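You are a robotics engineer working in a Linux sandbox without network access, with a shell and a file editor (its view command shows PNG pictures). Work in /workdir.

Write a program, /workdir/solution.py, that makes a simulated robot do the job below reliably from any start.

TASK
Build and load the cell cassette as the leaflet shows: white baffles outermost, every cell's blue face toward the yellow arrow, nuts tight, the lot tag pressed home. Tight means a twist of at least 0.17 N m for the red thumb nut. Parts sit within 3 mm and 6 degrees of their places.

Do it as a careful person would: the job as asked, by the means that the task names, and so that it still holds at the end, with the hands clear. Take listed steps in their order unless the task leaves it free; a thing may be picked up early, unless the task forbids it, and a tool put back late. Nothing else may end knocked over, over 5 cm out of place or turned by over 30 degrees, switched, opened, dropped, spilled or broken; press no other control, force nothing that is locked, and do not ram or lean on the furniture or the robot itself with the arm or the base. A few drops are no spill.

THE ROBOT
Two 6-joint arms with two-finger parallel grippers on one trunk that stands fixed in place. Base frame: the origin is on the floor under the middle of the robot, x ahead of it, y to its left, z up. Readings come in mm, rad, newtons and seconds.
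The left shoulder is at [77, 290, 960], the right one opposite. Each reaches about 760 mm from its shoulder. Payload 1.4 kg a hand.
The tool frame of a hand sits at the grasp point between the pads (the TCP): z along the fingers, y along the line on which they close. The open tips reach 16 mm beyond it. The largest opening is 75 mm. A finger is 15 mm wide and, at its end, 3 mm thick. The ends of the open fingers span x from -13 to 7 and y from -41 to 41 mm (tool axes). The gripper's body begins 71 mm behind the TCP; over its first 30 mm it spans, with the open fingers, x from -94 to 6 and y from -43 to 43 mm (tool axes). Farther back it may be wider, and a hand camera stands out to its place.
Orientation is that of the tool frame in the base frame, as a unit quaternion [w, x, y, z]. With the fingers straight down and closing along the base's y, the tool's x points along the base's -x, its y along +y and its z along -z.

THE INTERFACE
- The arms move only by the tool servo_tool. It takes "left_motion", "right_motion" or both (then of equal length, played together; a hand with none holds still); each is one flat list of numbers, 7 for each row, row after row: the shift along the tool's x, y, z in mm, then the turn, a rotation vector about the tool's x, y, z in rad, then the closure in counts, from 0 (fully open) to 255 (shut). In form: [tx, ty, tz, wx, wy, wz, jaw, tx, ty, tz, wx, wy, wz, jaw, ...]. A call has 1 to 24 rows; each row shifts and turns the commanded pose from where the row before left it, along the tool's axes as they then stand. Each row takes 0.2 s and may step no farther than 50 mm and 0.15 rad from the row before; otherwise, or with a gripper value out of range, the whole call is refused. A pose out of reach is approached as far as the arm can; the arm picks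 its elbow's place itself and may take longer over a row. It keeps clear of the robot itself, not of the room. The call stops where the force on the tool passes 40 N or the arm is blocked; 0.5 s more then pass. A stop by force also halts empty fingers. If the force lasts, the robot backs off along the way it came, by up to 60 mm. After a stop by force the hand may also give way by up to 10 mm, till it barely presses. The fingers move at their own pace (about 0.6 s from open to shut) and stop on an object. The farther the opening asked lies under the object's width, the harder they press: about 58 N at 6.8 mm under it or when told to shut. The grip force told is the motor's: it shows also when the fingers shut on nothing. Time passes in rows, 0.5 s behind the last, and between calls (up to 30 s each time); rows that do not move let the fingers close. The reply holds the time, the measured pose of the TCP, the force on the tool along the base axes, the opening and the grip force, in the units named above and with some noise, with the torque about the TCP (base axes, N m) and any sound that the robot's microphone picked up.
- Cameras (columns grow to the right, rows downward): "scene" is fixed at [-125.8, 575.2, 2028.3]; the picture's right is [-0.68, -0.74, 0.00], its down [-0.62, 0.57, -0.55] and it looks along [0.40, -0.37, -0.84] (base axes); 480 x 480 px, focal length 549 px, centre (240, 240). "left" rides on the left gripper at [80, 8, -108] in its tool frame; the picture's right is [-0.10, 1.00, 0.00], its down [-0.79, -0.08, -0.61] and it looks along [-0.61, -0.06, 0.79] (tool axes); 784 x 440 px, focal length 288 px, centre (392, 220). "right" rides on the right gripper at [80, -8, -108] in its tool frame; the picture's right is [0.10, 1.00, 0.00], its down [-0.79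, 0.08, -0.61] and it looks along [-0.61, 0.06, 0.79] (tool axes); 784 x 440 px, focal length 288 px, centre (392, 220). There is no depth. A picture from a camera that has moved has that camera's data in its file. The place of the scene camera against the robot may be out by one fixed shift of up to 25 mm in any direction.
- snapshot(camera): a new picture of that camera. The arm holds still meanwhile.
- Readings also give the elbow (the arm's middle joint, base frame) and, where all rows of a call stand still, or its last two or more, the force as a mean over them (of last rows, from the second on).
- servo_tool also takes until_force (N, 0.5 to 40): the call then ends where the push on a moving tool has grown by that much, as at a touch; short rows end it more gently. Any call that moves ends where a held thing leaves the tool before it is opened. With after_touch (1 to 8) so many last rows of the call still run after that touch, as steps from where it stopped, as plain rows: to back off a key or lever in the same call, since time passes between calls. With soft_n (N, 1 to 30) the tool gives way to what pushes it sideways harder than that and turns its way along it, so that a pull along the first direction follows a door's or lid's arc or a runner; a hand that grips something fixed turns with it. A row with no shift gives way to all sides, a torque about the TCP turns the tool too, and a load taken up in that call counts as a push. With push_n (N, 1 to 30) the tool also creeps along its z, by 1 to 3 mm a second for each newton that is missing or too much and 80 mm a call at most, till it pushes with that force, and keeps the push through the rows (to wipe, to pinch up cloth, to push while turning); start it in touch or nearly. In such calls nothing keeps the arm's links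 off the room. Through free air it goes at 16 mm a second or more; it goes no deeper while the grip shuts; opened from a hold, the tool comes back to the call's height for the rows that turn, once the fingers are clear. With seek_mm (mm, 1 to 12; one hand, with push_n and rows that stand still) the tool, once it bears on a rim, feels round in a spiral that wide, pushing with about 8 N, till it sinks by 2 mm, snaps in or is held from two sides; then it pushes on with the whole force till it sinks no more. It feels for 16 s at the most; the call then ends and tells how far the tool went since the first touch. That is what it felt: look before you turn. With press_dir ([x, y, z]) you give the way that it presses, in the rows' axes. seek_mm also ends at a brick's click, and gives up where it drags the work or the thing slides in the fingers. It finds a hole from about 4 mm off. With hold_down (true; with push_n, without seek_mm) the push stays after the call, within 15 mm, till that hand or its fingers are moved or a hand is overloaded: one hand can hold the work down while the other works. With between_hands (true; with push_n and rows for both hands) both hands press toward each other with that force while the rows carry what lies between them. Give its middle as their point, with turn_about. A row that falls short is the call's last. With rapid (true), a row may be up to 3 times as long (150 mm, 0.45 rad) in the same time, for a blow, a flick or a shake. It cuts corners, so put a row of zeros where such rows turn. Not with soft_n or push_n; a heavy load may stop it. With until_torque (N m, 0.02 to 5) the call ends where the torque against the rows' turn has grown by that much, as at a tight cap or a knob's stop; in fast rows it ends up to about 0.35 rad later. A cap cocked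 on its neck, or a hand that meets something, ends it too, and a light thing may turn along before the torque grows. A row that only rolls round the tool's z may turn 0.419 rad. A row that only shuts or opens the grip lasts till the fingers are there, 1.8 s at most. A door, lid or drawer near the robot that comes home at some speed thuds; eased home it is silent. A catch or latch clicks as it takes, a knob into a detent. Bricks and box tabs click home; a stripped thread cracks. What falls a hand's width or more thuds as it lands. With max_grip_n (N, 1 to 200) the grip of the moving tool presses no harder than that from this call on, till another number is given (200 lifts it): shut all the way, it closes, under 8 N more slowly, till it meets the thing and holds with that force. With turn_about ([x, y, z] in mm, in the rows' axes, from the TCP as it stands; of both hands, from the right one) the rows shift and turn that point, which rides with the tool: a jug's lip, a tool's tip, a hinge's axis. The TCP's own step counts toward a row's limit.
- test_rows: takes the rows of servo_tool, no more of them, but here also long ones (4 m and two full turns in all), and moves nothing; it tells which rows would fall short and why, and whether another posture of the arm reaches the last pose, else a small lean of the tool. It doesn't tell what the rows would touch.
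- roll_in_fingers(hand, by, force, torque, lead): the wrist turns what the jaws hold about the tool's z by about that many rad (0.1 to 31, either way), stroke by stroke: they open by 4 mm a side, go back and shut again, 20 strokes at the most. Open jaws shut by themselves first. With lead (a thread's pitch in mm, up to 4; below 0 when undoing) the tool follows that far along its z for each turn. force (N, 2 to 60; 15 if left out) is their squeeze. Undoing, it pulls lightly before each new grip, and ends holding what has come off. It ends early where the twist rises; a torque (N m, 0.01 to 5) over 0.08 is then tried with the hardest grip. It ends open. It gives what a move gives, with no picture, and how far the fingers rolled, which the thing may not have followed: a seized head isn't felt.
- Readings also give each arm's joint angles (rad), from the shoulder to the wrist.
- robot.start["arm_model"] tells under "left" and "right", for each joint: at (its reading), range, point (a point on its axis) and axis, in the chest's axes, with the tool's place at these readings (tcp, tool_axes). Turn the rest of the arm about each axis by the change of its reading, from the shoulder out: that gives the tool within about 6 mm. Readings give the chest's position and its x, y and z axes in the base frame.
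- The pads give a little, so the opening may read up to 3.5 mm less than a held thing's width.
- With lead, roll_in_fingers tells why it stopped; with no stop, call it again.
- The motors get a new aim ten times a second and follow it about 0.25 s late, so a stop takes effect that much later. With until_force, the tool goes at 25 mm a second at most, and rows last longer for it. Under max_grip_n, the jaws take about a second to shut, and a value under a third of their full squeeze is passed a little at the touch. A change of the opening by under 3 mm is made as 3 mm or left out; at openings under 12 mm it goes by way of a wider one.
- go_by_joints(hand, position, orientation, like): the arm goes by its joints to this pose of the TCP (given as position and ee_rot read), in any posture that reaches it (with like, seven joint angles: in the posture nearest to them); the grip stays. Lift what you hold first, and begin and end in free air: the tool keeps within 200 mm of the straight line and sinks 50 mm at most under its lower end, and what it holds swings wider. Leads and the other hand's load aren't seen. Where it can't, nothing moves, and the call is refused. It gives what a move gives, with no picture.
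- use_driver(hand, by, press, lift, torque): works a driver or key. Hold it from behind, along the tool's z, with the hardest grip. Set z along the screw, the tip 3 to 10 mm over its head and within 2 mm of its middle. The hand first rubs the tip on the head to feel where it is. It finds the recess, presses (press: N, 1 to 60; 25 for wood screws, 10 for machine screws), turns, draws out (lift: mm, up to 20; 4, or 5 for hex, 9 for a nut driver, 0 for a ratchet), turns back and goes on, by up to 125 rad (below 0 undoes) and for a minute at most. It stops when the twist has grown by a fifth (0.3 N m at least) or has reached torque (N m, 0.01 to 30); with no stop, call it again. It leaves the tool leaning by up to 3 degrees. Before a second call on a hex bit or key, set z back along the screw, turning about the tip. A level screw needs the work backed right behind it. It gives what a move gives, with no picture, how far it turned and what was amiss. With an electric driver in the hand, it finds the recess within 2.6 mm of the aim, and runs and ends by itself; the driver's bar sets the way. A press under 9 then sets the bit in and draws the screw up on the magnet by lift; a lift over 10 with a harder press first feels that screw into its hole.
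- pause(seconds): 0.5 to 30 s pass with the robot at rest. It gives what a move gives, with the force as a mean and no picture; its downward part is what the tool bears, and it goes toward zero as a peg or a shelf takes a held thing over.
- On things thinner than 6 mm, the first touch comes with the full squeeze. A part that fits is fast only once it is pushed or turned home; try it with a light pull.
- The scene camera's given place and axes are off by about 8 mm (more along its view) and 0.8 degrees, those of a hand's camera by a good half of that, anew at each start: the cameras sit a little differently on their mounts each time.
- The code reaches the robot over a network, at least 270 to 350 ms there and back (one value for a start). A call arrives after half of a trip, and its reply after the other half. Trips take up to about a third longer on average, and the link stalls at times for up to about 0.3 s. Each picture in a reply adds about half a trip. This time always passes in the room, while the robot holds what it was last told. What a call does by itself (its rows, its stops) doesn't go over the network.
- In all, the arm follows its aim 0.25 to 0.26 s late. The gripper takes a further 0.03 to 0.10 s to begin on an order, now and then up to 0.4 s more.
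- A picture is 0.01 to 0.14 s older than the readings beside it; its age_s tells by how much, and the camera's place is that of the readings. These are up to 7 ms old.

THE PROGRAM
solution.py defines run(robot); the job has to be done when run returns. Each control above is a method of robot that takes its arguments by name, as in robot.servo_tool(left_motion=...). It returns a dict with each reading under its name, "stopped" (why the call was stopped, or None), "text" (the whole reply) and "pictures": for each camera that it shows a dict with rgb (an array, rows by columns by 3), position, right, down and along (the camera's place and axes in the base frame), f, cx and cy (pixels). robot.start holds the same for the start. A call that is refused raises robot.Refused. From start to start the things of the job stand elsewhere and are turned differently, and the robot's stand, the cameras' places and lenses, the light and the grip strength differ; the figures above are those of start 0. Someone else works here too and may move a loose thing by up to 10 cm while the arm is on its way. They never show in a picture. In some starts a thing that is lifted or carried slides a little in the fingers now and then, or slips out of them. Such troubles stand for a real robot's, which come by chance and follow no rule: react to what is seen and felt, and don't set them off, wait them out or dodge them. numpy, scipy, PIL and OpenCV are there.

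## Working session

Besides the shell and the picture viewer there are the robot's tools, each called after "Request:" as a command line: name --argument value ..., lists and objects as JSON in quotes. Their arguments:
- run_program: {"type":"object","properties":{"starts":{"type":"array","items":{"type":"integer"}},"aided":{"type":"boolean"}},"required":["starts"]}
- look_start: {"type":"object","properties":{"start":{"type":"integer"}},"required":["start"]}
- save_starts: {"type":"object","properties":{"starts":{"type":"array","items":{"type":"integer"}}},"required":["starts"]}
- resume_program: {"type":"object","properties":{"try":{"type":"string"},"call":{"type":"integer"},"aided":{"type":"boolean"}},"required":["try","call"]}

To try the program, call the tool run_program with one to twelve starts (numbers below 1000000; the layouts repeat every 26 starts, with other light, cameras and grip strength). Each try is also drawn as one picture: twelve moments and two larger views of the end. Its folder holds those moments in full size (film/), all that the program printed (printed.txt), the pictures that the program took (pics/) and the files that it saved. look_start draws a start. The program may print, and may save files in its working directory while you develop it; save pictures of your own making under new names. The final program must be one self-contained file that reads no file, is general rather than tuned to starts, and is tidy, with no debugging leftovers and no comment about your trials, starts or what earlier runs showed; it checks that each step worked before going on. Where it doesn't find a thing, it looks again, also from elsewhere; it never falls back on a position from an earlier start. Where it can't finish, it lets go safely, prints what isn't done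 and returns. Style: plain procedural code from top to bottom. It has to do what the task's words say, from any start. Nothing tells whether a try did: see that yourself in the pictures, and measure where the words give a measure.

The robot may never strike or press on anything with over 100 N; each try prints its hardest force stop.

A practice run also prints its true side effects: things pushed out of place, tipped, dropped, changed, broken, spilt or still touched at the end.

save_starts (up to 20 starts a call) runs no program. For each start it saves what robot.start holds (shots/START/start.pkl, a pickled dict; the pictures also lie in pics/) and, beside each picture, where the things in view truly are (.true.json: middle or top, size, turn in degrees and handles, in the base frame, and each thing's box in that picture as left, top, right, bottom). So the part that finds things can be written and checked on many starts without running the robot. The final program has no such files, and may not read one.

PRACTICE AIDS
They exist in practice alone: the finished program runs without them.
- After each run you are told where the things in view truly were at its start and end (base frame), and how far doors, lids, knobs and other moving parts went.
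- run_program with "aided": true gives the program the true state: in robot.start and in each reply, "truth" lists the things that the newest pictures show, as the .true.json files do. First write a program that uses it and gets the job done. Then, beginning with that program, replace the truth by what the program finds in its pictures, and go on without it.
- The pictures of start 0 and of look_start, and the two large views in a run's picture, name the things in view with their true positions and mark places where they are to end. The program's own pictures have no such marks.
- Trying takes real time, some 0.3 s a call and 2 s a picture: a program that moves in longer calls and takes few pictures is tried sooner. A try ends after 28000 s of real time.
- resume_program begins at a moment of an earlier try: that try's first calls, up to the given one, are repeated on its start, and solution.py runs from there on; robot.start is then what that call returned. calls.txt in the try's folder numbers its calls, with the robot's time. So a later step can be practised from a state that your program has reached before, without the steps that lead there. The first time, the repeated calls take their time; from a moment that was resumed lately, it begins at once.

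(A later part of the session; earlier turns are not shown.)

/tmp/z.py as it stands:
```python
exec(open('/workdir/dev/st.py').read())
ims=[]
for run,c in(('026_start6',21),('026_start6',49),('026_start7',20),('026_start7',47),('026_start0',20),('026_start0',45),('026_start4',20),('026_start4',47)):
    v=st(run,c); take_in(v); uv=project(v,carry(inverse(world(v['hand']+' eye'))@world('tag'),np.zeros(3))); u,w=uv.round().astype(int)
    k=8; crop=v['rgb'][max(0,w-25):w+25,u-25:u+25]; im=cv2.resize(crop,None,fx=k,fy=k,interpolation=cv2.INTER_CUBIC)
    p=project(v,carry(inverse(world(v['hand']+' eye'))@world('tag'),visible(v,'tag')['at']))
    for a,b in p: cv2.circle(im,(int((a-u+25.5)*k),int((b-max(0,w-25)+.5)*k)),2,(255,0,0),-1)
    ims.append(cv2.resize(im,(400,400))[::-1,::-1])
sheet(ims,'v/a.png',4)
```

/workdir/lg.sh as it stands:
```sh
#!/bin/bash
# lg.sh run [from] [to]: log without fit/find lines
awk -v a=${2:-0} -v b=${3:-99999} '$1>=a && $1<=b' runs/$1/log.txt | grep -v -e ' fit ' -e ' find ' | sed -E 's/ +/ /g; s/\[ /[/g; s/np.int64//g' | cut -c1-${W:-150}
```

Request:
run_program --starts '[116,117,118,119,120,121,122,123,124,125,126,127]'

```text
start 116: the program ran to its end; ended at 2547 s after 1072 calls; force stops 0; side effects: none; picture: runs/035_start116/film.png
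truly, at the start (base frame, mm): cassette base middle [493.0, 109.0, 790.0], turned 70.0 degrees; end plate middle [531.0, 481.0, 781.0], turned -63.0 degrees; side comb middle [460.0, 299.0, 747.0], turned 0.0 degrees; end plate middle [556.0, 433.0, 781.0], turned -63.0 degrees; side comb middle [510.0, 356.0, 747.0], turned 179.0 degrees; baffle plate middle [571.0, -152.0, 780.0], turned -88.0 degrees; half-cut solar cell middle [417.0, -157.0, 780.0], turned -88.0 degrees; half-cut solar cell middle [439.0, -157.0, 780.0], turned -88.0 degrees; half-cut solar cell middle [461.0, -156.0, 780.0], turned -88.0 degrees; half-cut solar cell middle [483.0, -155.0, 780.0], turned -88.0 degrees; half-cut solar cell middle [505.0, -154.0, 780.0], turned -88.0 degrees; half-cut solar cell middle [527.0, -153.0, 780.0], turned -88.0 degrees; half-cut solar cell middle [549.0, -153.0, 780.0], turned -88.0 degrees; baffle plate middle [593.0, -151.0, 780.0], turned -88.0 degrees; locking bar middle [291.0, 55.0, 745.0], turned -89.0 degrees; red thumb nut middle [357.0, -198.0, 747.0], turned -151.0 degrees
truly, at the end (base frame, mm): cassette base middle [492.0, 110.0, 790.0], turned 70.0 degrees; end plate middle [458.0, 15.0, 783.0], turned 70.0 degrees; side comb middle [560.0, 99.0, 801.0], turned 70.0 degrees; end plate middle [536.0, 229.0, 783.0], turned -110.0 degrees; side comb middle [434.0, 145.0, 801.0], turned -110.0 degrees; baffle plate middle [466.0, 40.0, 782.0], turned 160.0 degrees; half-cut solar cell middle [514.0, 162.0, 782.0], turned -20.0 degrees; half-cut solar cell middle [498.0, 121.0, 782.0], turned -20.0 degrees; half-cut solar cell middle [505.0, 142.0, 782.0], turned -20.0 degrees; half-cut solar cell middle [491.0, 100.0, 782.0], turned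 -20.0 degrees; half-cut solar cell middle [521.0, 184.0, 782.0], turned -20.0 degrees; half-cut solar cell middle [475.0, 60.0, 782.0], turned -20.0 degrees; half-cut solar cell middle [483.0, 80.0, 782.0], turned -20.0 degrees; baffle plate middle [528.0, 205.0, 782.0], turned -20.0 degrees; locking bar middle [497.0, 123.0, 821.0], turned 70.0 degrees; red thumb nut middle [457.0, 15.0, 833.0], turned -60.0 degrees
Trying again: stopped in row 6 (left hand): the held thing left the tool; the commanded pose is now the measured one
The cassette is built and loaded.

start 117: the program ran to its end; ended at 2727 s after 1136 calls; force stops 0; side effects: none; picture: runs/035_start117/film.png
truly, at the start (base frame, mm): cassette base middle [450.0, 123.0, 790.0], turned -89.0 degrees; end plate middle [486.0, 481.0, 781.0], turned -78.0 degrees; side comb middle [629.0, 164.0, 747.0], turned -93.0 degrees; end plate middle [497.0, 429.0, 781.0], turned -78.0 degrees; side comb middle [390.0, 349.0, 747.0], turned -8.0 degrees; baffle plate middle [584.0, -200.0, 780.0], turned -89.0 degrees; half-cut solar cell middle [430.0, -202.0, 780.0], turned -89.0 degrees; half-cut solar cell middle [452.0, -202.0, 780.0], turned -89.0 degrees; half-cut solar cell middle [474.0, -202.0, 780.0], turned -89.0 degrees; half-cut solar cell middle [496.0, -201.0, 780.0], turned -89.0 degrees; half-cut solar cell middle [518.0, -201.0, 780.0], turned -89.0 degrees; half-cut solar cell middle [540.0, -201.0, 780.0], turned -89.0 degrees; half-cut solar cell middle [562.0, -200.0, 780.0], turned -89.0 degrees; baffle plate middle [606.0, -200.0, 780.0], turned -89.0 degrees; locking bar middle [572.0, 136.0, 745.0], turned 89.0 degrees; red thumb nut middle [294.0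, 101.0, 747.0], turned -150.0 degrees
truly, at the end (base frame, mm): cassette base middle [377.0, 124.0, 790.0], turned -74.0 degrees; end plate middle [349.0, 221.0, 783.0], turned -74.0 degrees; side comb middle [316.0, 93.0, 801.0], turned -74.0 degrees; end plate middle [412.0, 1.0, 783.0], turned -74.0 degrees; side comb middle [444.0, 129.0, 801.0], turned 106.0 degrees; baffle plate middle [406.0, 27.0, 782.0], turned -164.0 degrees; half-cut solar cell middle [391.0, 68.0, 782.0], turned -164.0 degrees; half-cut solar cell middle [367.0, 153.0, 782.0], turned -165.0 degrees; half-cut solar cell middle [384.0, 90.0, 782.0], turned -165.0 degrees; half-cut solar cell middle [397.0, 47.0, 782.0], turned -165.0 degrees; half-cut solar cell middle [361.0, 174.0, 782.0], turned -164.0 degrees; half-cut solar cell middle [379.0, 110.0, 782.0], turned -165.0 degrees; half-cut solar cell middle [374.0, 133.0, 782.0], turned -165.0 degrees; baffle plate middle [356.0, 195.0, 782.0], turned -165.0 degrees; locking bar middle [380.0, 110.0, 821.0], turned 106.0 degrees; red thumb nut middle [349.0, 221.0, 833.0], turned 62.0 degrees
Trying again: tag is not where it was
The cassette is built and loaded.

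start 118: the program ran to its end; ended at 2993 s after 1318 calls; force stops 0; side effects: none; picture: runs/035_start118/film.png
truly, at the start (base frame, mm): cassette base middle [596.0, -44.0, 790.0], turned 2.0 degrees; end plate middle [565.0, 260.0, 781.0], turned -90.0 degrees; side comb middle [489.0, 127.0, 747.0], turned 14.0 degrees; end plate middle [565.0, 206.0, 781.0], turned -90.0 degrees; side comb middle [571.0, 380.0, 747.0], turned 8.0 degrees; baffle plate middle [604.0, -348.0, 780.0], turned -73.0 degrees; half-cut solar cell middle [457.0, -393.0, 780.0], turned -73.0 degrees; half-cut solar cell middle [478.0, -387.0, 780.0], turned -73.0 degrees; half-cut solar cell middle [499.0, -380.0, 780.0], turned -73.0 degrees; half-cut solar cell middle [520.0, -374.0, 780.0], turned -73.0 degrees; half-cut solar cell middle [541.0, -367.0, 780.0], turned -73.0 degrees; half-cut solar cell middle [562.0, -361.0, 780.0], turned -73.0 degrees; half-cut solar cell middle [583.0, -354.0, 780.0], turned -73.0 degrees; baffle plate middle [625.0, -341.0, 780.0], turned -73.0 degrees; locking bar middle [408.0, -72.0, 745.0], turned -92.0 degrees; red thumb nut middle [465.0, -183.0, 747.0], turned 111.0 degrees
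truly, at the end (base frame, mm): cassette base middle [450.0, -73.0, 790.0], turned 92.0 degrees; end plate middle [446.0, 54.0, 783.0], turned -88.0 degrees; side comb middle [517.0, -57.0, 801.0], turned 92.0 degrees; end plate middle [455.0, -174.0, 783.0], turned -87.0 degrees; side comb middle [384.0, -62.0, 801.0], turned -88.0 degrees; baffle plate middle [453.0, -148.0, 782.0], turned 2.0 degrees; half-cut solar cell middle [452.0, -126.0, 782.0], turned 2.0 degrees; half-cut solar cell middle [451.0, -104.0, 782.0], turned 2.0 degrees; half-cut solar cell middle [447.0, 6.0, 782.0], turned 2.0 degrees; half-cut solar cell middle [448.0, -16.0, 782.0], turned 2.0 degrees; half-cut solar cell middle [450.0, -82.0, 782.0], turned 2.0 degrees; half-cut solar cell middle [449.0, -59.0, 782.0], turned 2.0 degrees; half-cut solar cell middle [448.0, -37.0, 782.0], turned 2.0 degrees; baffle plate middle [447.0, 28.0, 782.0], turned 2.0 degrees; locking bar middle [450.0, -60.0, 821.0], turned -87.0 degrees; red thumb nut middle [454.0, -174.0, 833.0], turned -127.0 degrees
The cassette is built and loaded.

start 119: the program ran to its end; ended at 2619 s after 1156 calls; force stops 0; side effects: none; picture: runs/035_start119/film.png
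truly, at the start (base frame, mm): cassette base middle [549.0, 159.0, 790.0], turned -73.0 degrees; end plate middle [505.0, 476.0, 781.0], turned -83.0 degrees; side comb middle [497.0, 568.0, 747.0], turned 165.0 degrees; end plate middle [512.0, 422.0, 781.0], turned -83.0 degrees; side comb middle [526.0, 367.0, 747.0], turned -3.0 degrees; baffle plate middle [619.0, -159.0, 780.0], turned -93.0 degrees; half-cut solar cell middle [465.0, -152.0, 780.0], turned -93.0 degrees; half-cut solar cell middle [487.0, -153.0, 780.0], turned -93.0 degrees; half-cut solar cell middle [509.0, -154.0, 780.0], turned -93.0 degrees; half-cut solar cell middle [531.0, -155.0, 780.0], turned -93.0 degrees; half-cut solar cell middle [553.0, -156.0, 780.0], turned -93.0 degrees; half-cut solar cell middle [575.0, -157.0, 780.0], turned -93.0 degrees; half-cut solar cell middle [597.0, -158.0, 780.0], turned -93.0 degrees; baffle plate middle [641.0, -160.0, 780.0], turned -93.0 degrees; locking bar middle [368.0, 53.0, 745.0], turned -94.0 degrees; red thumb nut middle [494.0, -47.0, 747.0], turned -51.0 degrees
truly, at the end (base frame, mm): cassette base middle [478.0, 109.0, 790.0], turned -69.0 degrees; end plate middle [441.0, 203.0, 783.0], turned -69.0 degrees; side comb middle [545.0, 121.0, 801.0], turned 112.0 degrees; end plate middle [525.0, -9.0, 783.0], turned -68.0 degrees; side comb middle [421.0, 73.0, 801.0], turned -68.0 degrees; baffle plate middle [517.0, 16.0, 782.0], turned -158.0 degrees; half-cut solar cell middle [492.0, 77.0, 782.0], turned -159.0 degrees; half-cut solar cell middle [509.0, 36.0, 782.0], turned -159.0 degrees; half-cut solar cell middle [499.0, 56.0, 782.0], turned -158.0 degrees; half-cut solar cell middle [467.0, 138.0, 782.0],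 turned -159.0 degrees; half-cut solar cell middle [476.0, 118.0, 782.0], turned -159.0 degrees; half-cut solar cell middle [460.0, 159.0, 782.0], turned -159.0 degrees; half-cut solar cell middle [484.0, 98.0, 782.0], turned -159.0 degrees; baffle plate middle [451.0, 179.0, 782.0], turned -159.0 degrees; locking bar middle [483.0, 96.0, 821.0], turned -69.0 degrees; red thumb nut middle [442.0, 203.0, 833.0], turned -116.0 degrees
Trying again: no grip on baffle 2
Trying again: stopped in row 5 (right hand): the arm was blocked (hand on something outside); the commanded pose is now the measured one
The cassette is built and loaded.

start 120: the program ran to its end; ended at 2246 s after 1036 calls; force stops 0; side effects: none; picture: runs/035_start120/film.png
truly, at the start (base frame, mm): cassette base middle [583.0, -40.0, 790.0], turned 84.0 degrees; end plate middle [668.0, 283.0, 781.0], turned -77.0 degrees; side comb middle [573.0, 152.0, 747.0], turned 2.0 degrees; end plate middle [680.0, 230.0, 781.0], turned -77.0 degrees; side comb middle [557.0, 403.0, 747.0], turned -9.0 degrees; baffle plate middle [585.0, -304.0, 780.0], turned -54.0 degrees; half-cut solar cell middle [461.0, -395.0, 780.0], turned -54.0 degrees; half-cut solar cell middle [479.0, -382.0, 780.0], turned -54.0 degrees; half-cut solar cell middle [497.0, -369.0, 780.0], turned -54.0 degrees; half-cut solar cell middle [514.0, -356.0, 780.0], turned -54.0 degrees; half-cut solar cell middle [532.0, -343.0, 780.0], turned -54.0 degrees; half-cut solar cell middle [550.0, -330.0, 780.0], turned -54.0 degrees; half-cut solar cell middle [568.0, -317.0, 780.0], turned -54.0 degrees; baffle plate middle [603.0, -291.0, 780.0], turned -54.0 degrees; locking bar middle [439.0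, -28.0, 745.0], turned 84.0 degrees; red thumb nut middle [391.0, -191.0, 747.0], turned 20.0 degrees
truly, at the end (base frame, mm): cassette base middle [446.0, 1.0, 790.0], turned 85.0 degrees; end plate middle [457.0, 128.0, 783.0], turned -95.0 degrees; side comb middle [513.0, 8.0, 801.0], turned 85.0 degrees; end plate middle [437.0, -100.0, 783.0], turned -95.0 degrees; side comb middle [380.0, 20.0, 801.0], turned -95.0 degrees; baffle plate middle [440.0, -74.0, 782.0], turned -5.0 degrees; half-cut solar cell middle [442.0, -30.0, 782.0], turned -5.0 degrees; half-cut solar cell middle [447.0, 35.0, 782.0], turned -5.0 degrees; half-cut solar cell middle [443.0, -8.0, 782.0], turned -5.0 degrees; half-cut solar cell middle [441.0, -52.0, 782.0], turned -5.0 degrees; half-cut solar cell middle [451.0, 80.0, 782.0], turned -5.0 degrees; half-cut solar cell middle [446.0, 14.0, 782.0], turned -5.0 degrees; half-cut solar cell middle [452.0, 58.0, 782.0], turned -5.0 degrees; baffle plate middle [454.0, 101.0, 782.0], turned -5.0 degrees; locking bar middle [447.0, 15.0, 821.0], turned 85.0 degrees; red thumb nut middle [457.0, 127.0, 833.0], turned 62.0 degrees
Trying again: stopped in row 5 (right hand): the held thing left the tool; the commanded pose is now the measured one
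Trying again: no grip on nut 1
The cassette is built and loaded.

start 121: the program ran to its end; ended at 1632 s after 687 calls; force stops 0; side effects: none; picture: runs/035_start121/film.png
truly, at the start (base frame, mm): cassette base middle [483.0, 75.0, 790.0], turned 92.0 degrees; end plate middle [483.0, 449.0, 781.0], turned -71.0 degrees; side comb middle [390.0, 259.0, 747.0], turned -1.0 degrees; end plate middle [500.0, 398.0, 781.0], turned -71.0 degrees; side comb middle [453.0, 329.0, 747.0], turned 180.0 degrees; baffle plate middle [536.0, -170.0, 780.0], turned -90.0 degrees; half-cut solar cell middle [382.0, -170.0, 780.0], turned -90.0 degrees; half-cut solar cell middle [404.0, -170.0, 780.0], turned -90.0 degrees; half-cut solar cell middle [426.0, -170.0, 780.0], turned -90.0 degrees; half-cut solar cell middle [448.0, -170.0, 780.0], turned -90.0 degrees; half-cut solar cell middle [470.0, -170.0, 780.0], turned -90.0 degrees; half-cut solar cell middle [492.0, -170.0, 780.0], turned -90.0 degrees; half-cut solar cell middle [514.0, -170.0, 780.0], turned -90.0 degrees; baffle plate middle [558.0, -170.0, 780.0], turned -90.0 degrees; locking bar middle [338.0, 47.0, 745.0], turned -92.0 degrees; red thumb nut middle [296.0, -135.0, 747.0], turned 35.0 degrees
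truly, at the end (base frame, mm): cassette base middle [449.0, 178.0, 790.0], turned 75.0 degrees; end plate middle [483.0, 449.0, 781.0], turned -71.0 degrees; side comb middle [277.0, 418.0, 747.0], turned 91.0 degrees; end plate middle [500.0, 398.0, 781.0], turned -71.0 degrees; baffle plate middle [536.0, -170.0, 780.0], turned -90.0 degrees; half-cut solar cell middle [382.0, -170.0, 780.0], turned -90.0 degrees; half-cut solar cell middle [404.0, -170.0, 780.0], turned -90.0 degrees; half-cut solar cell middle [426.0, -170.0, 780.0], turned -90.0 degrees; half-cut solar cell middle [448.0, -170.0, 780.0], turned -90.0 degrees; half-cut solar cell middle [470.0, -170.0, 780.0], turned -90.0 degrees; half-cut solar cell middle [492.0, -170.0, 780.0], turned -90.0 degrees; half-cut solar cell middle [514.0, -170.0, 780.0], turned -90.0 degrees; baffle plate middle [558.0, -170.0, 780.0], turned -90.0 degrees; locking bar middle [448.0, -305.0, 745.0], turned 180.0 degrees; red thumb nut middle [296.0, -135.0, 747.0], turned 35.0 degrees; red thumb nut middle [633.0, -148.0, 747.0], turned 3.0 degrees
Trying again: stopped in row 5 (left hand): the arm was blocked; the commanded pose is now the measured one
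Trying again: stopped in row 3 (left hand): the arm was blocked; the commanded pose is now the measured one
Trying again: tag is not where it was
Giving up: too many attempts
Not done: tag, end plate 1, end plate 2, comb 1, comb 2, baffle 1, baffle 2, cell 1, cell 2, cell 3, cell 4, cell 5, cell 6, cell 7, bar, nut 1, nut 2

start 122: the program ran to its end; ended at 2742 s after 1174 calls; force stops 0; side effects: none; picture: runs/035_start122/film.png
truly, at the start (base frame, mm): cassette base middle [503.0, -82.0, 790.0], turned 82.0 degrees; end plate middle [527.0, 332.0, 781.0], turned -59.0 degrees; side comb middle [454.0, 134.0, 747.0], turned 4.0 degrees; end plate middle [555.0, 286.0, 781.0], turned -59.0 degrees; side comb middle [583.0, 196.0, 747.0], turned -8.0 degrees; baffle plate middle [455.0, -338.0, 780.0], turned -68.0 degrees; half-cut solar cell middle [313.0, -396.0, 780.0], turned -68.0 degrees; half-cut solar cell middle [333.0, -388.0, 780.0], turned -68.0 degrees; half-cut solar cell middle [354.0, -379.0, 780.0], turned -68.0 degrees; half-cut solar cell middle [374.0, -371.0, 780.0], turned -68.0 degrees; half-cut solar cell middle [394.0, -363.0, 780.0], turned -68.0 degrees; half-cut solar cell middle [415.0, -354.0, 780.0], turned -68.0 degrees; half-cut solar cell middle [435.0, -346.0, 780.0], turned -68.0 degrees; baffle plate middle [476.0, -330.0, 780.0], turned -68.0 degrees; locking bar middle [307.0, -51.0, 745.0], turned -87.0 degrees; red thumb nut middle [362.0, -220.0, 747.0], turned 53.0 degrees
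truly, at the end (base frame, mm): cassette base middle [404.0, -28.0, 790.0], turned 64.0 degrees; end plate middle [361.0, -119.0, 783.0], turned -116.0 degrees; side comb middle [351.0, 13.0, 801.0], turned -116.0 degrees; end plate middle [460.0, 86.0, 783.0], turned -116.0 degrees; side comb middle [470.0, -45.0, 801.0], turned 64.0 degrees; baffle plate middle [448.0, 63.0, 782.0], turned 154.0 degrees; half-cut solar cell middle [400.0, -36.0, 782.0], turned -26.0 degrees; half-cut solar cell middle [429.0, 23.0, 782.0], turned -26.0 degrees; half-cut solar cell middle [390.0, -55.0, 782.0], turned -26.0 degrees; half-cut solar cell middle [409.0, -16.0, 782.0], turned -26.0 degrees; half-cut solar cell middle [439.0, 43.0, 782.0], turned -26.0 degrees; half-cut solar cell middle [380.0, -75.0, 782.0], turned -26.0 degrees; half-cut solar cell middle [419.0, 4.0, 782.0], turned -26.0 degrees; baffle plate middle [371.0, -95.0, 782.0], turned -26.0 degrees; locking bar middle [410.0, -16.0, 821.0], turned -116.0 degrees; red thumb nut middle [460.0, 86.0, 833.0], turned -48.0 degrees
Trying again: no grip on tag
The cassette is built and loaded.

start 123: the program ran to its end; ended at 1812 s after 754 calls; force stops 0; side effects: none; picture: runs/035_start123/film.png
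truly, at the start (base frame, mm): cassette base middle [539.0, -56.0, 790.0], turned -88.0 degrees; end plate middle [512.0, 348.0, 781.0], turned -69.0 degrees; side comb middle [519.0, 221.0, 747.0], turned -2.0 degrees; end plate middle [531.0, 297.0, 781.0], turned -69.0 degrees; side comb middle [564.0, 162.0, 747.0], turned 180.0 degrees; baffle plate middle [576.0, -307.0, 780.0], turned -82.0 degrees; half-cut solar cell middle [423.0, -328.0, 780.0], turned -82.0 degrees; half-cut solar cell middle [445.0, -325.0, 780.0], turned -82.0 degrees; half-cut solar cell middle [467.0, -322.0, 780.0], turned -82.0 degrees; half-cut solar cell middle [489.0, -319.0, 780.0], turned -82.0 degrees; half-cut solar cell middle [510.0, -316.0, 780.0], turned -82.0 degrees; half-cut solar cell middle [532.0, -313.0, 780.0], turned -82.0 degrees; half-cut solar cell middle [554.0, -310.0, 780.0], turned -82.0 degrees; baffle plate middle [597.0, -304.0, 780.0], turned -82.0 degrees; locking bar middle [380.0, 46.0, 745.0], turned -102.0 degrees; red thumb nut middle [396.0, -113.0, 747.0], turned -9.0 degrees
truly, at the end (base frame, mm): cassette base middle [476.0, -77.0, 790.0], turned -180.0 degrees; end plate middle [348.0, -78.0, 783.0], turned 180.0 degrees; side comb middle [464.0, -144.0, 801.0], turned 0.0 degrees; end plate middle [577.0, -77.0, 783.0], turned -180.0 degrees; side comb middle [462.0, -11.0, 801.0], turned -180.0 degrees; baffle plate middle [375.0, -78.0, 782.0], turned -90.0 degrees; half-cut solar cell middle [386.0, -338.0, 780.0], turned -74.0 degrees; half-cut solar cell middle [406.0, -333.0, 780.0], turned -75.0 degrees; half-cut solar cell middle [427.0, -327.0, 780.0], turned -75.0 degrees; half-cut solar cell middle [448.0, -321.0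, 780.0], turned -75.0 degrees; half-cut solar cell middle [470.0, -315.0, 780.0], turned -75.0 degrees; half-cut solar cell middle [491.0, -309.0, 780.0], turned -75.0 degrees; half-cut solar cell middle [512.0, -304.0, 780.0], turned -75.0 degrees; baffle plate middle [450.0, 145.0, 772.0], turned -161.0 degrees; locking bar middle [468.0, -464.0, 745.0], turned -180.0 degrees; red thumb nut middle [362.0, -214.0, 747.0], turned 103.0 degrees
Trying again: out of reach
Trying again: out of reach
Trying again: out of reach
Trying again: stopped in row 24 (right hand): the arm was blocked; the commanded pose is now the measured one
Trying again: out of reach
Trying again: stopped in row 24 (right hand): the arm was blocked; the commanded pose is now the measured one
Giving up: too many attempts
Not done: baffle 2, cell 1, cell 2, cell 3, cell 4, cell 5, cell 6, cell 7, bar, nut 1, nut 2

start 124: the program ran to its end; ended at 2083 s after 956 calls; force stops 0; side effects: none; picture: runs/035_start124/film.png
truly, at the start (base frame, mm): cassette base middle [478.0, 29.0, 790.0], turned -89.0 degrees; end plate middle [665.0, 414.0, 781.0], turned -84.0 degrees; side comb middle [540.0, 230.0, 747.0], turned -8.0 degrees; end plate middle [670.0, 360.0, 781.0], turned -84.0 degrees; side comb middle [576.0, 304.0, 747.0], turned 178.0 degrees; baffle plate middle [530.0, -250.0, 780.0], turned -107.0 degrees; half-cut solar cell middle [383.0, -204.0, 780.0], turned -107.0 degrees; half-cut solar cell middle [404.0, -211.0, 780.0], turned -107.0 degrees; half-cut solar cell middle [425.0, -217.0, 780.0], turned -107.0 degrees; half-cut solar cell middle [446.0, -224.0, 780.0], turned -107.0 degrees; half-cut solar cell middle [467.0, -231.0, 780.0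], turned -107.0 degrees; half-cut solar cell middle [488.0, -237.0, 780.0], turned -107.0 degrees; half-cut solar cell middle [509.0, -244.0, 780.0], turned -107.0 degrees; baffle plate middle [551.0, -257.0, 780.0], turned -107.0 degrees; locking bar middle [332.0, 119.0, 745.0], turned -87.0 degrees; red thumb nut middle [652.0, -94.0, 747.0], turned -115.0 degrees
truly, at the end (base frame, mm): cassette base middle [477.0, 29.0, 790.0], turned -90.0 degrees; end plate middle [478.0, -98.0, 783.0], turned -90.0 degrees; side comb middle [410.0, 16.0, 801.0], turned -89.0 degrees; end plate middle [475.0, 130.0, 783.0], turned -89.0 degrees; side comb middle [543.0, 17.0, 801.0], turned 91.0 degrees; baffle plate middle [478.0, -72.0, 782.0], turned -179.0 degrees; half-cut solar cell middle [476.0, -6.0, 782.0], turned -179.0 degrees; half-cut solar cell middle [476.0, 38.0, 782.0], turned -179.0 degrees; half-cut solar cell middle [475.0, 60.0, 782.0], turned -179.0 degrees; half-cut solar cell middle [476.0, 82.0, 782.0], turned -179.0 degrees; half-cut solar cell middle [478.0, -28.0, 782.0], turned -179.0 degrees; half-cut solar cell middle [479.0, -50.0, 782.0], turned -179.0 degrees; half-cut solar cell middle [477.0, 16.0, 782.0], turned -179.0 degrees; baffle plate middle [475.0, 104.0, 782.0], turned -179.0 degrees; locking bar middle [477.0, 15.0, 821.0], turned -89.0 degrees; red thumb nut middle [476.0, 130.0, 833.0], turned -121.0 degrees
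Trying again: tag is not where it was
The cassette is built and loaded.

start 125: the program ran to its end; ended at 2438 s after 1096 calls; force stops 0; side effects: none; picture: runs/035_start125/film.png
truly, at the start (base frame, mm): cassette base middle [483.0, 55.0, 790.0], turned -86.0 degrees; end plate middle [556.0, 421.0, 781.0], turned -73.0 degrees; side comb middle [555.0, 237.0, 747.0], turned -2.0 degrees; end plate middle [571.0, 369.0, 781.0], turned -73.0 degrees; side comb middle [469.0, 288.0, 747.0], turned -3.0 degrees; baffle plate middle [594.0, -235.0, 780.0], turned -75.0 degrees; half-cut solar cell middle [445.0, -275.0, 780.0], turned -75.0 degrees; half-cut solar cell middle [466.0, -269.0, 780.0], turned -75.0 degrees; half-cut solar cell middle [488.0, -264.0, 780.0], turned -75.0 degrees; half-cut solar cell middle [509.0, -258.0, 780.0], turned -75.0 degrees; half-cut solar cell middle [530.0, -252.0, 780.0], turned -75.0 degrees; half-cut solar cell middle [551.0, -246.0, 780.0], turned -75.0 degrees; half-cut solar cell middle [573.0, -241.0, 780.0], turned -75.0 degrees; baffle plate middle [615.0, -229.0, 780.0], turned -75.0 degrees; locking bar middle [357.0, 70.0, 745.0], turned -90.0 degrees; red thumb nut middle [683.0, -110.0, 747.0], turned -45.0 degrees
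truly, at the end (base frame, mm): cassette base middle [481.0, 55.0, 790.0], turned -86.0 degrees; end plate middle [474.0, 156.0, 783.0], turned -86.0 degrees; side comb middle [548.0, 47.0, 801.0], turned 94.0 degrees; end plate middle [489.0, -73.0, 783.0], turned -86.0 degrees; side comb middle [415.0, 38.0, 801.0], turned -86.0 degrees; baffle plate middle [489.0, -46.0, 782.0], turned -176.0 degrees; half-cut solar cell middle [480.0, 64.0, 782.0], turned -176.0 degrees; half-cut solar cell middle [484.0, -2.0, 782.0], turned -176.0 degrees; half-cut solar cell middle [484.0, 21.0, 782.0], turned -176.0 degrees; half-cut solar cell middle [479.0, 86.0, 782.0], turned -176.0 degrees; half-cut solar cell middle [483.0, 42.0, 782.0], turned -176.0 degrees; half-cut solar cell middle [477.0, 108.0, 782.0], turned -176.0 degrees; half-cut solar cell middle [485.0, -24.0, 782.0], turned -176.0 degrees; baffle plate middle [477.0, 130.0, 782.0], turned -176.0 degrees; locking bar middle [481.0, 41.0, 821.0], turned -86.0 degrees; red thumb nut middle [489.0, -72.0, 833.0], turned 121.0 degrees
The cassette is built and loaded.

start 126: the program ran to its end; ended at 2845 s after 1196 calls; force stops 0; side effects: none; picture: runs/035_start126/film.png
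truly, at the start (base frame, mm): cassette base middle [495.0, 53.0, 790.0], turned -90.0 degrees; end plate middle [635.0, 405.0, 781.0], turned -94.0 degrees; side comb middle [521.0, 256.0, 747.0], turned -1.0 degrees; end plate middle [631.0, 351.0, 781.0], turned -94.0 degrees; side comb middle [520.0, 295.0, 747.0], turned -2.0 degrees; baffle plate middle [595.0, -180.0, 780.0], turned -82.0 degrees; half-cut solar cell middle [442.0, -201.0, 780.0], turned -82.0 degrees; half-cut solar cell middle [464.0, -198.0, 780.0], turned -82.0 degrees; half-cut solar cell middle [486.0, -195.0, 780.0], turned -82.0 degrees; half-cut solar cell middle [507.0, -192.0, 780.0], turned -82.0 degrees; half-cut solar cell middle [529.0, -189.0, 780.0], turned -82.0 degrees; half-cut solar cell middle [551.0, -186.0, 780.0], turned -82.0 degrees; half-cut solar cell middle [573.0, -183.0, 780.0], turned -82.0 degrees; baffle plate middle [616.0, -177.0, 780.0], turned -82.0 degrees; locking bar middle [345.0, 90.0, 745.0], turned -97.0 degrees; red thumb nut middle [344.0, -112.0, 747.0], turned 74.0 degrees
truly, at the end (base frame, mm): cassette base middle [443.0, 102.0, 790.0], turned -107.0 degrees; end plate middle [407.0, -20.0, 783.0], turned -107.0 degrees; side comb middle [504.0, 71.0, 801.0], turned 73.0 degrees; end plate middle [473.0, 199.0, 783.0], turned -107.0 degrees; side comb middle [376.0, 109.0, 801.0], turned -107.0 degrees; baffle plate middle [415.0, 5.0, 782.0], turned 163.0 degrees; half-cut solar cell middle [440.0, 90.0, 782.0], turned 163.0 degrees; half-cut solar cell middle [446.0, 111.0, 782.0], turned 163.0 degrees; half-cut solar cell middle [433.0, 69.0, 782.0], turned 163.0 degrees; half-cut solar cell middle [428.0, 47.0, 782.0], turned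 163.0 degrees; half-cut solar cell middle [458.0, 153.0, 782.0], turned 163.0 degrees; half-cut solar cell middle [452.0, 132.0, 782.0], turned 163.0 degrees; half-cut solar cell middle [421.0, 27.0, 782.0], turned 163.0 degrees; baffle plate middle [466.0, 174.0, 782.0], turned 163.0 degrees; locking bar middle [439.0, 89.0, 821.0], turned -107.0 degrees; red thumb nut middle [472.0, 199.0, 833.0], turned -125.0 degrees
Trying again: nut 2 is not where it was
The cassette is built and loaded.

start 127: the program ran to its end; ended at 2143 s after 984 calls; force stops 0; side effects: none; picture: runs/035_start127/film.png
truly, at the start (base frame, mm): cassette base middle [511.0, 62.0, 790.0], turned -84.0 degrees; end plate middle [525.0, 433.0, 781.0], turned -103.0 degrees; side comb middle [510.0, 249.0, 747.0], turned 0.0 degrees; end plate middle [513.0, 381.0, 781.0], turned -103.0 degrees; side comb middle [586.0, 290.0, 747.0], turned 179.0 degrees; baffle plate middle [579.0, -263.0, 780.0], turned -120.0 degrees; half-cut solar cell middle [446.0, -186.0, 780.0], turned -120.0 degrees; half-cut solar cell middle [465.0, -197.0, 780.0], turned -120.0 degrees; half-cut solar cell middle [484.0, -208.0, 780.0], turned -120.0 degrees; half-cut solar cell middle [503.0, -219.0, 780.0], turned -120.0 degrees; half-cut solar cell middle [522.0, -230.0, 780.0], turned -120.0 degrees; half-cut solar cell middle [541.0, -241.0, 780.0], turned -120.0 degrees; half-cut solar cell middle [560.0, -252.0, 780.0], turned -120.0 degrees; baffle plate middle [599.0, -273.0, 780.0], turned -120.0 degrees; locking bar middle [351.0, 45.0, 745.0], turned -92.0 degrees; red thumb nut middle [327.0, -147.0, 747.0], turned 53.0 degrees
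truly, at the end (base frame, mm): cassette base middle [510.0, 62.0, 790.0], turned -84.0 degrees; end plate middle [500.0, 163.0, 783.0], turned -84.0 degrees; side comb middle [446.0, 43.0, 801.0], turned -84.0 degrees; end plate middle [524.0, -65.0, 783.0], turned -84.0 degrees; side comb middle [579.0, 57.0, 801.0], turned 96.0 degrees; baffle plate middle [520.0, -38.0, 782.0], turned -174.0 degrees; half-cut solar cell middle [516.0, 27.0, 782.0], turned -174.0 degrees; half-cut solar cell middle [504.0, 115.0, 782.0], turned -174.0 degrees; half-cut solar cell middle [513.0, 50.0, 782.0], turned -174.0 degrees; half-cut solar cell middle [511.0, 71.0, 782.0], turned -174.0 degrees; half-cut solar cell middle [509.0, 93.0, 782.0], turned -174.0 degrees; half-cut solar cell middle [516.0, 6.0, 782.0], turned -174.0 degrees; half-cut solar cell middle [519.0, -16.0, 782.0], turned -174.0 degrees; baffle plate middle [505.0, 137.0, 782.0], turned -174.0 degrees; locking bar middle [512.0, 48.0, 821.0], turned -84.0 degrees; red thumb nut middle [500.0, 162.0, 833.0], turned 11.0 degrees
The cassette is built and loaded.
```

```bash
cd /workdir; grep -E "TRANSFER|TROUBLE|STOPOVER|DRAGGED|HANDOVER|RAKE|FOUND|IN SEAT|PRESSED|CLEARED|LOCATE|push |dipped|pushed|pull|stray|NO SIDE" runs/035_start121/log.txt | cut -c1-150 | head -120
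```

```text
22 77.1 STOPOVER tag left [283.03 528.51] 0
44 118.5 TRANSFER tag left [-141.3  -55.3   16. ] [-0.54 -0.08 -0.84]
66 169.3 TROUBLE stopped in row 5 (left hand): the arm was blocked; the commanded pose is now the measured one
67 170.8 HANDOVER tag left False
83 209.0 TRANSFER tag left [-141.3  -55.3   16. ] [ 0.42 -0.34 -0.84]
105 262.4 TROUBLE stopped in row 3 (left hand): the arm was blocked; the commanded pose is now the measured one
106 263.9 HANDOVER tag left False
122 301.8 STOPOVER comb 2 left [282.82 417.57] 0
144 356.8 STOPOVER bar right [ 448.58 -309.2 ] 0
199 461.6 DRAGGED base [ 3.15 -2.53  0.04  0.    0.01  1.21] [-0.8   0.97 -0.61  0.42  0.29  0.32]
202 470.7 TRANSFER tag left [-141.3  -55.3   16. ] [ 0.75 -0.16 -0.64]
204 476.2 TROUBLE tag is not where it was
207 484.6 STOPOVER tag left [476.39 531.43] 0
229 527.2 TRANSFER tag left [-141.3  -55.3   16. ] [ 0.36 -0.41 -0.84]
254 585.5 dipped [ 0.08 -0.76 10.72] [-0.2, 0.0, 3.4]
256 590.2 push 7 [0.8, 0.6, 7.7] []
258 593.6 push 15 [-0.7, 0.8, 15.6] []
263 601.5 pushed (7, 15) [-0.95 -1.1  10.59]
267 614.7 push 15 [-1.0, 0.4, 14.5] []
269 618.0 push 21 [-0.7, 0.9, 22.0] []
271 621.0 push 26 [-0.1, 0.6, 25.8] []
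275 626.1 pushed (15, 21, 26) [-1.42 -3.43 10.75]
279 635.0 pull [0.93 2.77 6.88] [-0.4, -0.2, -0.1]
292 658.4 dipped [ 0.96 -1.51 10.81] [-0.1, 0.4, 1.6]
294 662.4 push 7 [-1.0, 0.7, 7.7] []
296 665.9 push 15 [0.1, -0.3, 15.6] []
300 669.7 pushed (7, 15) [ 0.61 -1.71 10.66]
304 684.0 push 15 [-2.4, -1.0, 15.6] []
306 687.3 push 21 [-1.2, 1.1, 21.3] []
308 690.3 push 26 [-0.2, 0.4, 26.1] []
312 695.3 pushed (15, 21, 26) [ 1.6  -4.59 10.57]
316 704.0 pull [ 1.76 -0.3   6.83] [-0.5, -1.2, -1.5]
330 730.3 dipped [ 0.6  -1.69 10.79] [-0.3, 0.0, 2.1]
332 734.8 push 7 [-0.7, -0.8, 7.7] []
334 738.3 push 15 [-0.8, 0.5, 15.3] []
338 742.0 pushed (7, 15) [ 0.18 -1.75 10.67]
342 756.5 push 15 [-2.1, -0.7, 16.4] []
344 759.7 push 21 [-0.6, 0.5, 22.3] []
346 762.8 push 26 [-0.3, -0.5, 25.3] []
350 767.9 pushed (15, 21, 26) [ 0.95 -2.66 10.63]
354 776.6 pull [0.72 2.8  6.08] [0.1, -0.3, -0.4]
370 806.1 dipped [ 0.89 -0.64 10.9 ] [-1.4, 1.3, 1.9]
372 811.0 push 7 [0.5, 0.4, 6.7] []
374 814.4 push 15 [0.0, -0.8, 15.8] []
378 818.0 pushed (7, 15) [ 0.88 -1.33 10.86]
382 833.2 push 15 [-1.7, -1.3, 16.1] []
384 836.4 push 21 [-1.5, 0.0, 21.1] []
386 839.4 push 26 [-0.3, 0.0, 25.7] []
390 844.3 pushed (15, 21, 26) [ 0.94 -3.26 10.73]
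394 853.7 pull [-0.9   0.74  5.94] [-0.3, 0.2, 0.2]
412 887.5 dipped [ 1.44 -1.49 10.89] [0.1, 0.0, 1.8]
426 914.2 dipped [ 0.44 -1.27 10.89] [0.6, 0.2, 2.7]
428 919.0 push 7 [-0.5, -0.5, 7.6] []
430 922.3 push 15 [-1.1, 0.5, 15.4] []
434 925.9 pushed (7, 15) [-0.12 -1.53 10.87]
438 940.7 push 15 [-2.6, -1.9, 15.5] []
440 944.1 push 21 [-1.4, 0.0, 21.3] []
442 947.1 push 26 [-0.9, -0.4, 25.4] []
446 952.3 pushed (15, 21, 26) [-0.53 -2.13 10.65]
450 961.3 pull [1.2  0.62 8.59] [0.1, 0.3, -0.6]
464 988.5 dipped [ 0.62 -0.86 10.85] [0.2, -0.4, 1.3]
466 992.9 push 7 [1.1, 0.2, 7.0] []
468 996.2 push 15 [-0.3, -0.3, 15.0] []
472 999.9 pushed (7, 15) [ 0.46 -1.1  10.83]
476 1014.8 push 15 [-2.3, -0.2, 14.6] []
478 1018.0 push 21 [-2.1, -0.7, 19.8] []
480 1021.0 push 26 [-0.7, 0.6, 25.5] []
484 1025.9 pushed (15, 21, 26) [-0.27 -3.34 10.69]
488 1035.4 pull [-0.39  0.8   5.95] [-0.3, -0.2, -0.3]
500 1057.8 dipped [ 0.48 -0.89 10.86] [-0.3, 0.8, 2.3]
502 1062.0 push 7 [-0.6, -0.2, 7.1] []
504 1065.2 push 15 [0.2, 0.8, 14.8] []
508 1068.9 pushed (7, 15) [ 0.26 -1.21 10.81]
512 1083.5 push 15 [-0.6, 0.5, 13.1] []
514 1086.8 push 21 [0.1, 0.2, 21.9] []
516 1089.9 push 26 [-0.5, -0.5, 25.5] []
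520 1095.0 pushed (15, 21, 26) [-0.73 -2.8  10.69]
524 1103.7 pull [1.19 1.15 7.63] [-0.2, -1.0, -1.6]
555 1190.6 LOCATE tag [412.58 -68.13 757.16] [-0.01  0.28 -0.96] [0.09 0.09] [0.44 0.37]
558 1206.0 LOCATE tag [415.24 -66.65 766.14] [ 0.02 -0.    1.  ] [0.11 0.12 0.07] [0.75 0.67 0.71]
562 1226.5 FOUND tag [415.29 -67.34 766.68] [-0.02 -0.01  1.  ]
583 1294.2 DRAGGED base [-5.35  2.05  0.07 -0.02  0.01 -0.76] [ 0.47  1.    0.07 -0.11 -1.27 -0.64]
583 1294.2 CLEARED tag base
589 1312.5 LOCATE tag [479.33 -14.01 767.11] [-0.03  0.05  1.  ] [0.08 0.11] [0.56 0.68]
595 1335.7 FOUND tag [479.61 -15.17 767.  ] [-0.03  0.01  1.  ]
614 1402.3 DRAGGED base [ 3.08 -3.19  0.07 -0.03 -0.    1.01] [ 0.51  1.57 -0.67  0.71  0.23 -0.09]
614 1402.3 CLEARED tag base
619 1416.8 LOCATE tag [424.02 -15.04 767.47] [ 0.06 -0.02  1.  ] [0.08 0.14] [0.75 0.64]
624 1442.3 FOUND tag [423.86 -15.28 766.6 ] [-0.03  0.    1.  ]
624 1442.3 STOPOVER comb 1 left [451.12 545.95] 0
668 1557.2 DRAGGED base [-5.01 -0.47  0.03 -0.   -0.   -0.65] [-1.52  0.23  0.13  0.14 -0.63 -0.4 ]
668 1557.2 CLEARED tag base
673 1571.5 LOCATE tag [495.99  43.35 769.85] [0.98 0.15 0.1 ] [0.12 0.05] [0.55 0.42]
681 1599.1 LOCATE tag [490.38  41.42 766.54] [-0.02 -0.08  1.  ] [0.11 0.11 0.11 0.11] [0.65 0.58 0.69 0.71]
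686 1625.5 FOUND tag [490.13  41.24 766.6 ] [-0.04 -0.01  1.  ]
```

```bash
cd /workdir; grep -E "TRANSFER|TROUBLE|STOPOVER|DRAGGED|HANDOVER|RAKE|FOUND|CLEARED|LOCATE|course|POOR" runs/035_start123/log.txt | cut -c1-170 | head -80
```

```text
22 95.1 TRANSFER tag left [-141.3  -55.3   16. ] [ 0.6  -0.48 -0.64]
80 217.3 TRANSFER end plate 1 left [-114.    0.   10.] [ 0.57  0.23 -0.79]
118 299.6 course base -19.01 -25.01 [462.45 -83.74] -178.31 ['bar', 'nut 1'] ('base', 'right')
118 299.6 STOPOVER bar right [ 471.33 -467.26] 0
140 353.6 STOPOVER nut 1 right [ 352.5  -381.66] 0
225 513.3 DRAGGED base [ -7.48 -13.51   0.01  -0.03  -0.     5.73] [-0.03 -0.77 -2.18  1.25 -1.63  1.62]
225 513.3 TRANSFER end plate 2 left [114.   0.  10.] [ 0.32  0.13 -0.94]
265 594.6 TRANSFER comb 1 left [  0.  -66.5  54. ] [ 0.34 -0.01 -0.94]
299 667.4 TRANSFER comb 2 left [ 0.  66.5 54. ] [ 0.71 -0.02 -0.71]
332 745.6 course base -0.84 -0.84 [463.27 -89.52] -175.85 [] ('end plate 2', 'right')
332 745.6 course rack -6.83 -12.83 [ 467.64 -314.97] 17.48 ['nut 1', 'nut 2'] ('rack', 'right')
332 745.6 STOPOVER nut 1 right [359.27  60.07] 0
357 817.9 STOPOVER nut 2 right [ 364.49 -213.65] 0
396 901.1 DRAGGED rack [ 3.2  -2.09 -0.03 -0.01 -0.02 -1.38] [ 1.2  -0.51 -0.34  0.2   0.1  -1.07]
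396 901.1 TRANSFER baffle 1 right [88.  0. 10.] [ 0.  0. -1.]
429 970.9 course base -7.56 -13.56 [460.82 -84.25] 178.32 [] ('end plate 2', 'right')
447 1017.2 DRAGGED base [-1.73 -5.37  0.02  0.01 -0.    2.93] [ 0.73 -2.5  -1.49 -0.08 -0.62  1.04]
447 1017.2 TRANSFER baffle 2 right [-88.   0.  10.] [ 0.21 -0.74 -0.64]
468 1075.5 POOR HOLD baffle 2
472 1085.2 POOR HOLD baffle 2
472 1085.2 TROUBLE out of reach
473 1089.6 HANDOVER baffle 2 right None
502 1161.9 LOCATE baffle 2 [395.44 125.85 742.57] [-1.    0.02  0.02] [0.35 0.27] [0.87 0.85]
506 1178.3 FOUND baffle 2 [395.63 125.55 741.46] [-1.   -0.    0.01]
516 1203.5 HANDOVER baffle 2 left (array([[  0.4 ,   0.78,   0.48, 386.33],
529 1239.2 TRANSFER baffle 2 right [-88.   0.  10.] [ 0.28  0.76 -0.59]
538 1261.8 POOR HOLD baffle 2
542 1272.2 POOR HOLD baffle 2
557 1306.1 POOR HOLD baffle 2
560 1312.1 POOR HOLD baffle 2
565 1327.7 POOR HOLD baffle 2
572 1350.0 POOR HOLD baffle 2
580 1377.0 POOR HOLD baffle 2
582 1381.2 POOR HOLD baffle 2
607 1443.9 HANDOVER baffle 2 left None
626 1488.2 HANDOVER baffle 2 left None
636 1508.2 TRANSFER baffle 2 right [-88.   0.  10.] [ 0.75 -0.13 -0.64]
655 1562.5 TROUBLE out of reach
656 1567.3 HANDOVER baffle 2 right None
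668 1593.3 course base -5.79 -11.79 [460.3  -83.36] 177.81 [] ('end plate 2', 'right')
686 1636.8 DRAGGED base [-1.78 -4.98  0.01  0.04 -0.    2.8 ] [ 1.31 -2.03 -1.12 -0.31 -0.52  0.99]
686 1636.8 TRANSFER baffle 2 right [-88.   0.  10.] [ 0.19  0.74 -0.64]
704 1681.2 TROUBLE out of reach
705 1685.3 HANDOVER baffle 2 right None
707 1697.9 TROUBLE stopped in row 24 (right hand): the arm was blocked; the commanded pose is now the measured one
708 1701.4 HANDOVER baffle 2 right None
710 1705.4 POOR HOLD baffle 2
718 1718.7 TRANSFER baffle 2 right [-88.   0.  10.] [ 0.71  0.28 -0.64]
728 1739.3 POOR HOLD baffle 2
731 1748.0 POOR HOLD baffle 2
737 1763.9 TROUBLE out of reach
738 1767.8 HANDOVER baffle 2 right None
740 1780.5 TROUBLE stopped in row 24 (right hand): the arm was blocked; the commanded pose is now the measured one
743 1787.5 POOR HOLD baffle 2
```

```bash
cd /workdir; W=170 ./lg.sh 035_start121 44 70 | grep -v "  fit" | head -50; grep -n "" runs/035_start121/calls.txt | sed -n 60,68p | cut -c1-260; cat dev/show.py | head -30; cat z.py | head -30
```

```text
44 118.5 tooth comb 2 [(1), (14), (21)]
44 118.5 tooth comb 1 [(1), (16), (14)]
44 118.5 SOUGHT tag True
44 118.5 TRANSFER tag left [-141.3 -55.3 16. ] [-0.54 -0.08 -0.84]
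46 124.1 tooth comb 2 [(0), (23), (15)]
46 124.1 tooth comb 1 [(0), (15), (15)]
48 129.3 arrive left [0.63 0.35 0.76 -0.31 -1.04 0.27]
49 129.3 tooth comb 1 [(0), (15), (14)]
49 129.3 tooth comb 2 [(0), (4), (4)]
50 132.2 at grasp tag [0.36 -0.95 0.32 -0.17 0.18 0.29] [-0.4, -0.1, 0.2]
51 133.7 shut 15.8
53 135.7 tooth comb 1 [(0), (14), (15)]
53 135.7 tooth comb 2 [(0), (4), (4)]
53 135.7 in hand [-0.17 -0.03 -0.66 0.08 0.14 -0.05]
53 135.7 route left 3 0.0 925.95
58 151.7 tooth comb 1 [(0), (14), (15)]
58 151.7 side view tag 346.08
59 155.4 arrive left [-3.9 1.25 0.33 -6.89 7.69 8.34]
60 157.8 arrive left [-1.16 0.26 -1.45 -7.56 5.31 -1.09]
61 160.2 arrive left [-1.1 -0. -0.14 0.36 -2.02 -2.4 ]
62 160.2 POOR HOLD tag
62 160.2 hover tag [-0.94 -2.34 12.49]
63 164.0 arrive left [0.14 0.49 0.12 1.36 2.53 1.44]
64 164.0 hover tag [-0.14 -2.72 13.62]
65 167.7 arrive left [-3.35 4.47 0.8 -5.25 -5.05 18.48]
66 167.7 TEXT servo_tool stopped in row 5 (left hand): the arm was blocked; the commanded pose is now the measured one
66 169.3 TROUBLE stopped in row 5 (left hand): the arm was blocked; the commanded pose is now the measured one
67 170.8 CHECKPOINT tag wall 412 cpu 56
67 170.8 HANDOVER tag left False
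67 170.8 route left 3 0.0 878.53
60:60 157.8 s servo_tool
61:61 160.2 s servo_tool
62:62 160.6 s snapshot
63:63 164.0 s servo_tool
64:64 164.3 s snapshot
65:65 167.7 s servo_tool
66:66 169.3 s servo_tool
67:67 170.8 s servo_tool
68:68 177.4 s servo_tool
"""show.py run:call ... (or run:a-b) -> v/a.png : overlays"""
import sys,glob,os
from PIL import Image
fs=[]
for a in sys.argv[1:]:
    if ':' in a: r,a=a.split(':')
    have=sorted(int(f[-8:-4]) for f in glob.glob(f'runs/{r}/ov_*.jpg'))
    if '-' in a: lo,hi=map(int,a.split('-')); fs+=[(r,k) for k in have if lo<=k<=hi]
    else: fs.append((r,min(have,key=lambda k:abs(k-int(a)))))
c=min(int(os.environ.get('C',2)),len(fs)); w=int(os.environ.get('S',1560//c)); h=w*440//784
W=Image.new('RGB',(c*w,h*((len(fs)+c-1)//c)))
for i,(r,k) in enumerate(fs): W.paste(Image.open(f'runs/{r}/ov_{k:04d}.jpg').resize((w,h),Image.LANCZOS),((i%c)*w,(i//c)*h))
W.save('v/a.png'); print([k for r,k in fs])
"""z.py half-width thing run:call ... -> v/a.png: overlays cropped round a thing (call a-b = all; RAW=1 without dots)"""
exec(open('/workdir/dev/st.py').read())
from PIL import Image,ImageDraw
h=int(sys.argv[1]); name=sys.argv[2]; fs=[]
for a in sys.argv[3:]:
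    if ':' in a: r,a=a.split(':')
    have=sorted(int(f[-8:-4]) for f in glob.glob(f'runs/{r}/ov_*.jpg'))
    if '-' in a: lo,hi=map(int,a.split('-')); fs+=[(r,k) for k in have if lo<=k<=hi]
    else: fs.append((r,min(have,key=lambda k:abs(k-int(a)))))
c=min(int(os.environ.get('C',4)),len(fs)); w=int(os.environ.get('S',1600//max(c,2))); hh=h*3//4; t=w*hh//h
W=Image.new('RGB',(c*w,t*((len(fs)+c-1)//c)))
for i,(r,a) in enumerate(fs):
    v=st(r,a); n=held.get(v['hand']) or list(held.values())[0] if name=='held' else name
    u=project(v,carry(inverse(world(v['hand']+' eye')),middle(n))); cx,cy=int(1568-2*u[0]),int(880-2*u[1])
    im=Image.open(f'runs/{r}/ov_{a:04d}.jpg') if not os.environ.get('RAW') else Image.fromarray(overlay(v,v['rgb'],[]))
    im=im.crop((cx-h,cy-hh,cx+h,cy+hh)).resize((w,t),Image.LANCZOS); ImageDraw.Draw(im).text((4,2),f"{r[9:]}:{a} {v['hand']}",fill=(255,255,0))
    W.paste(im,((i%c)*w,(i//c)*t))
W.save('v/a.png'); print([a for r,a in fs])
```

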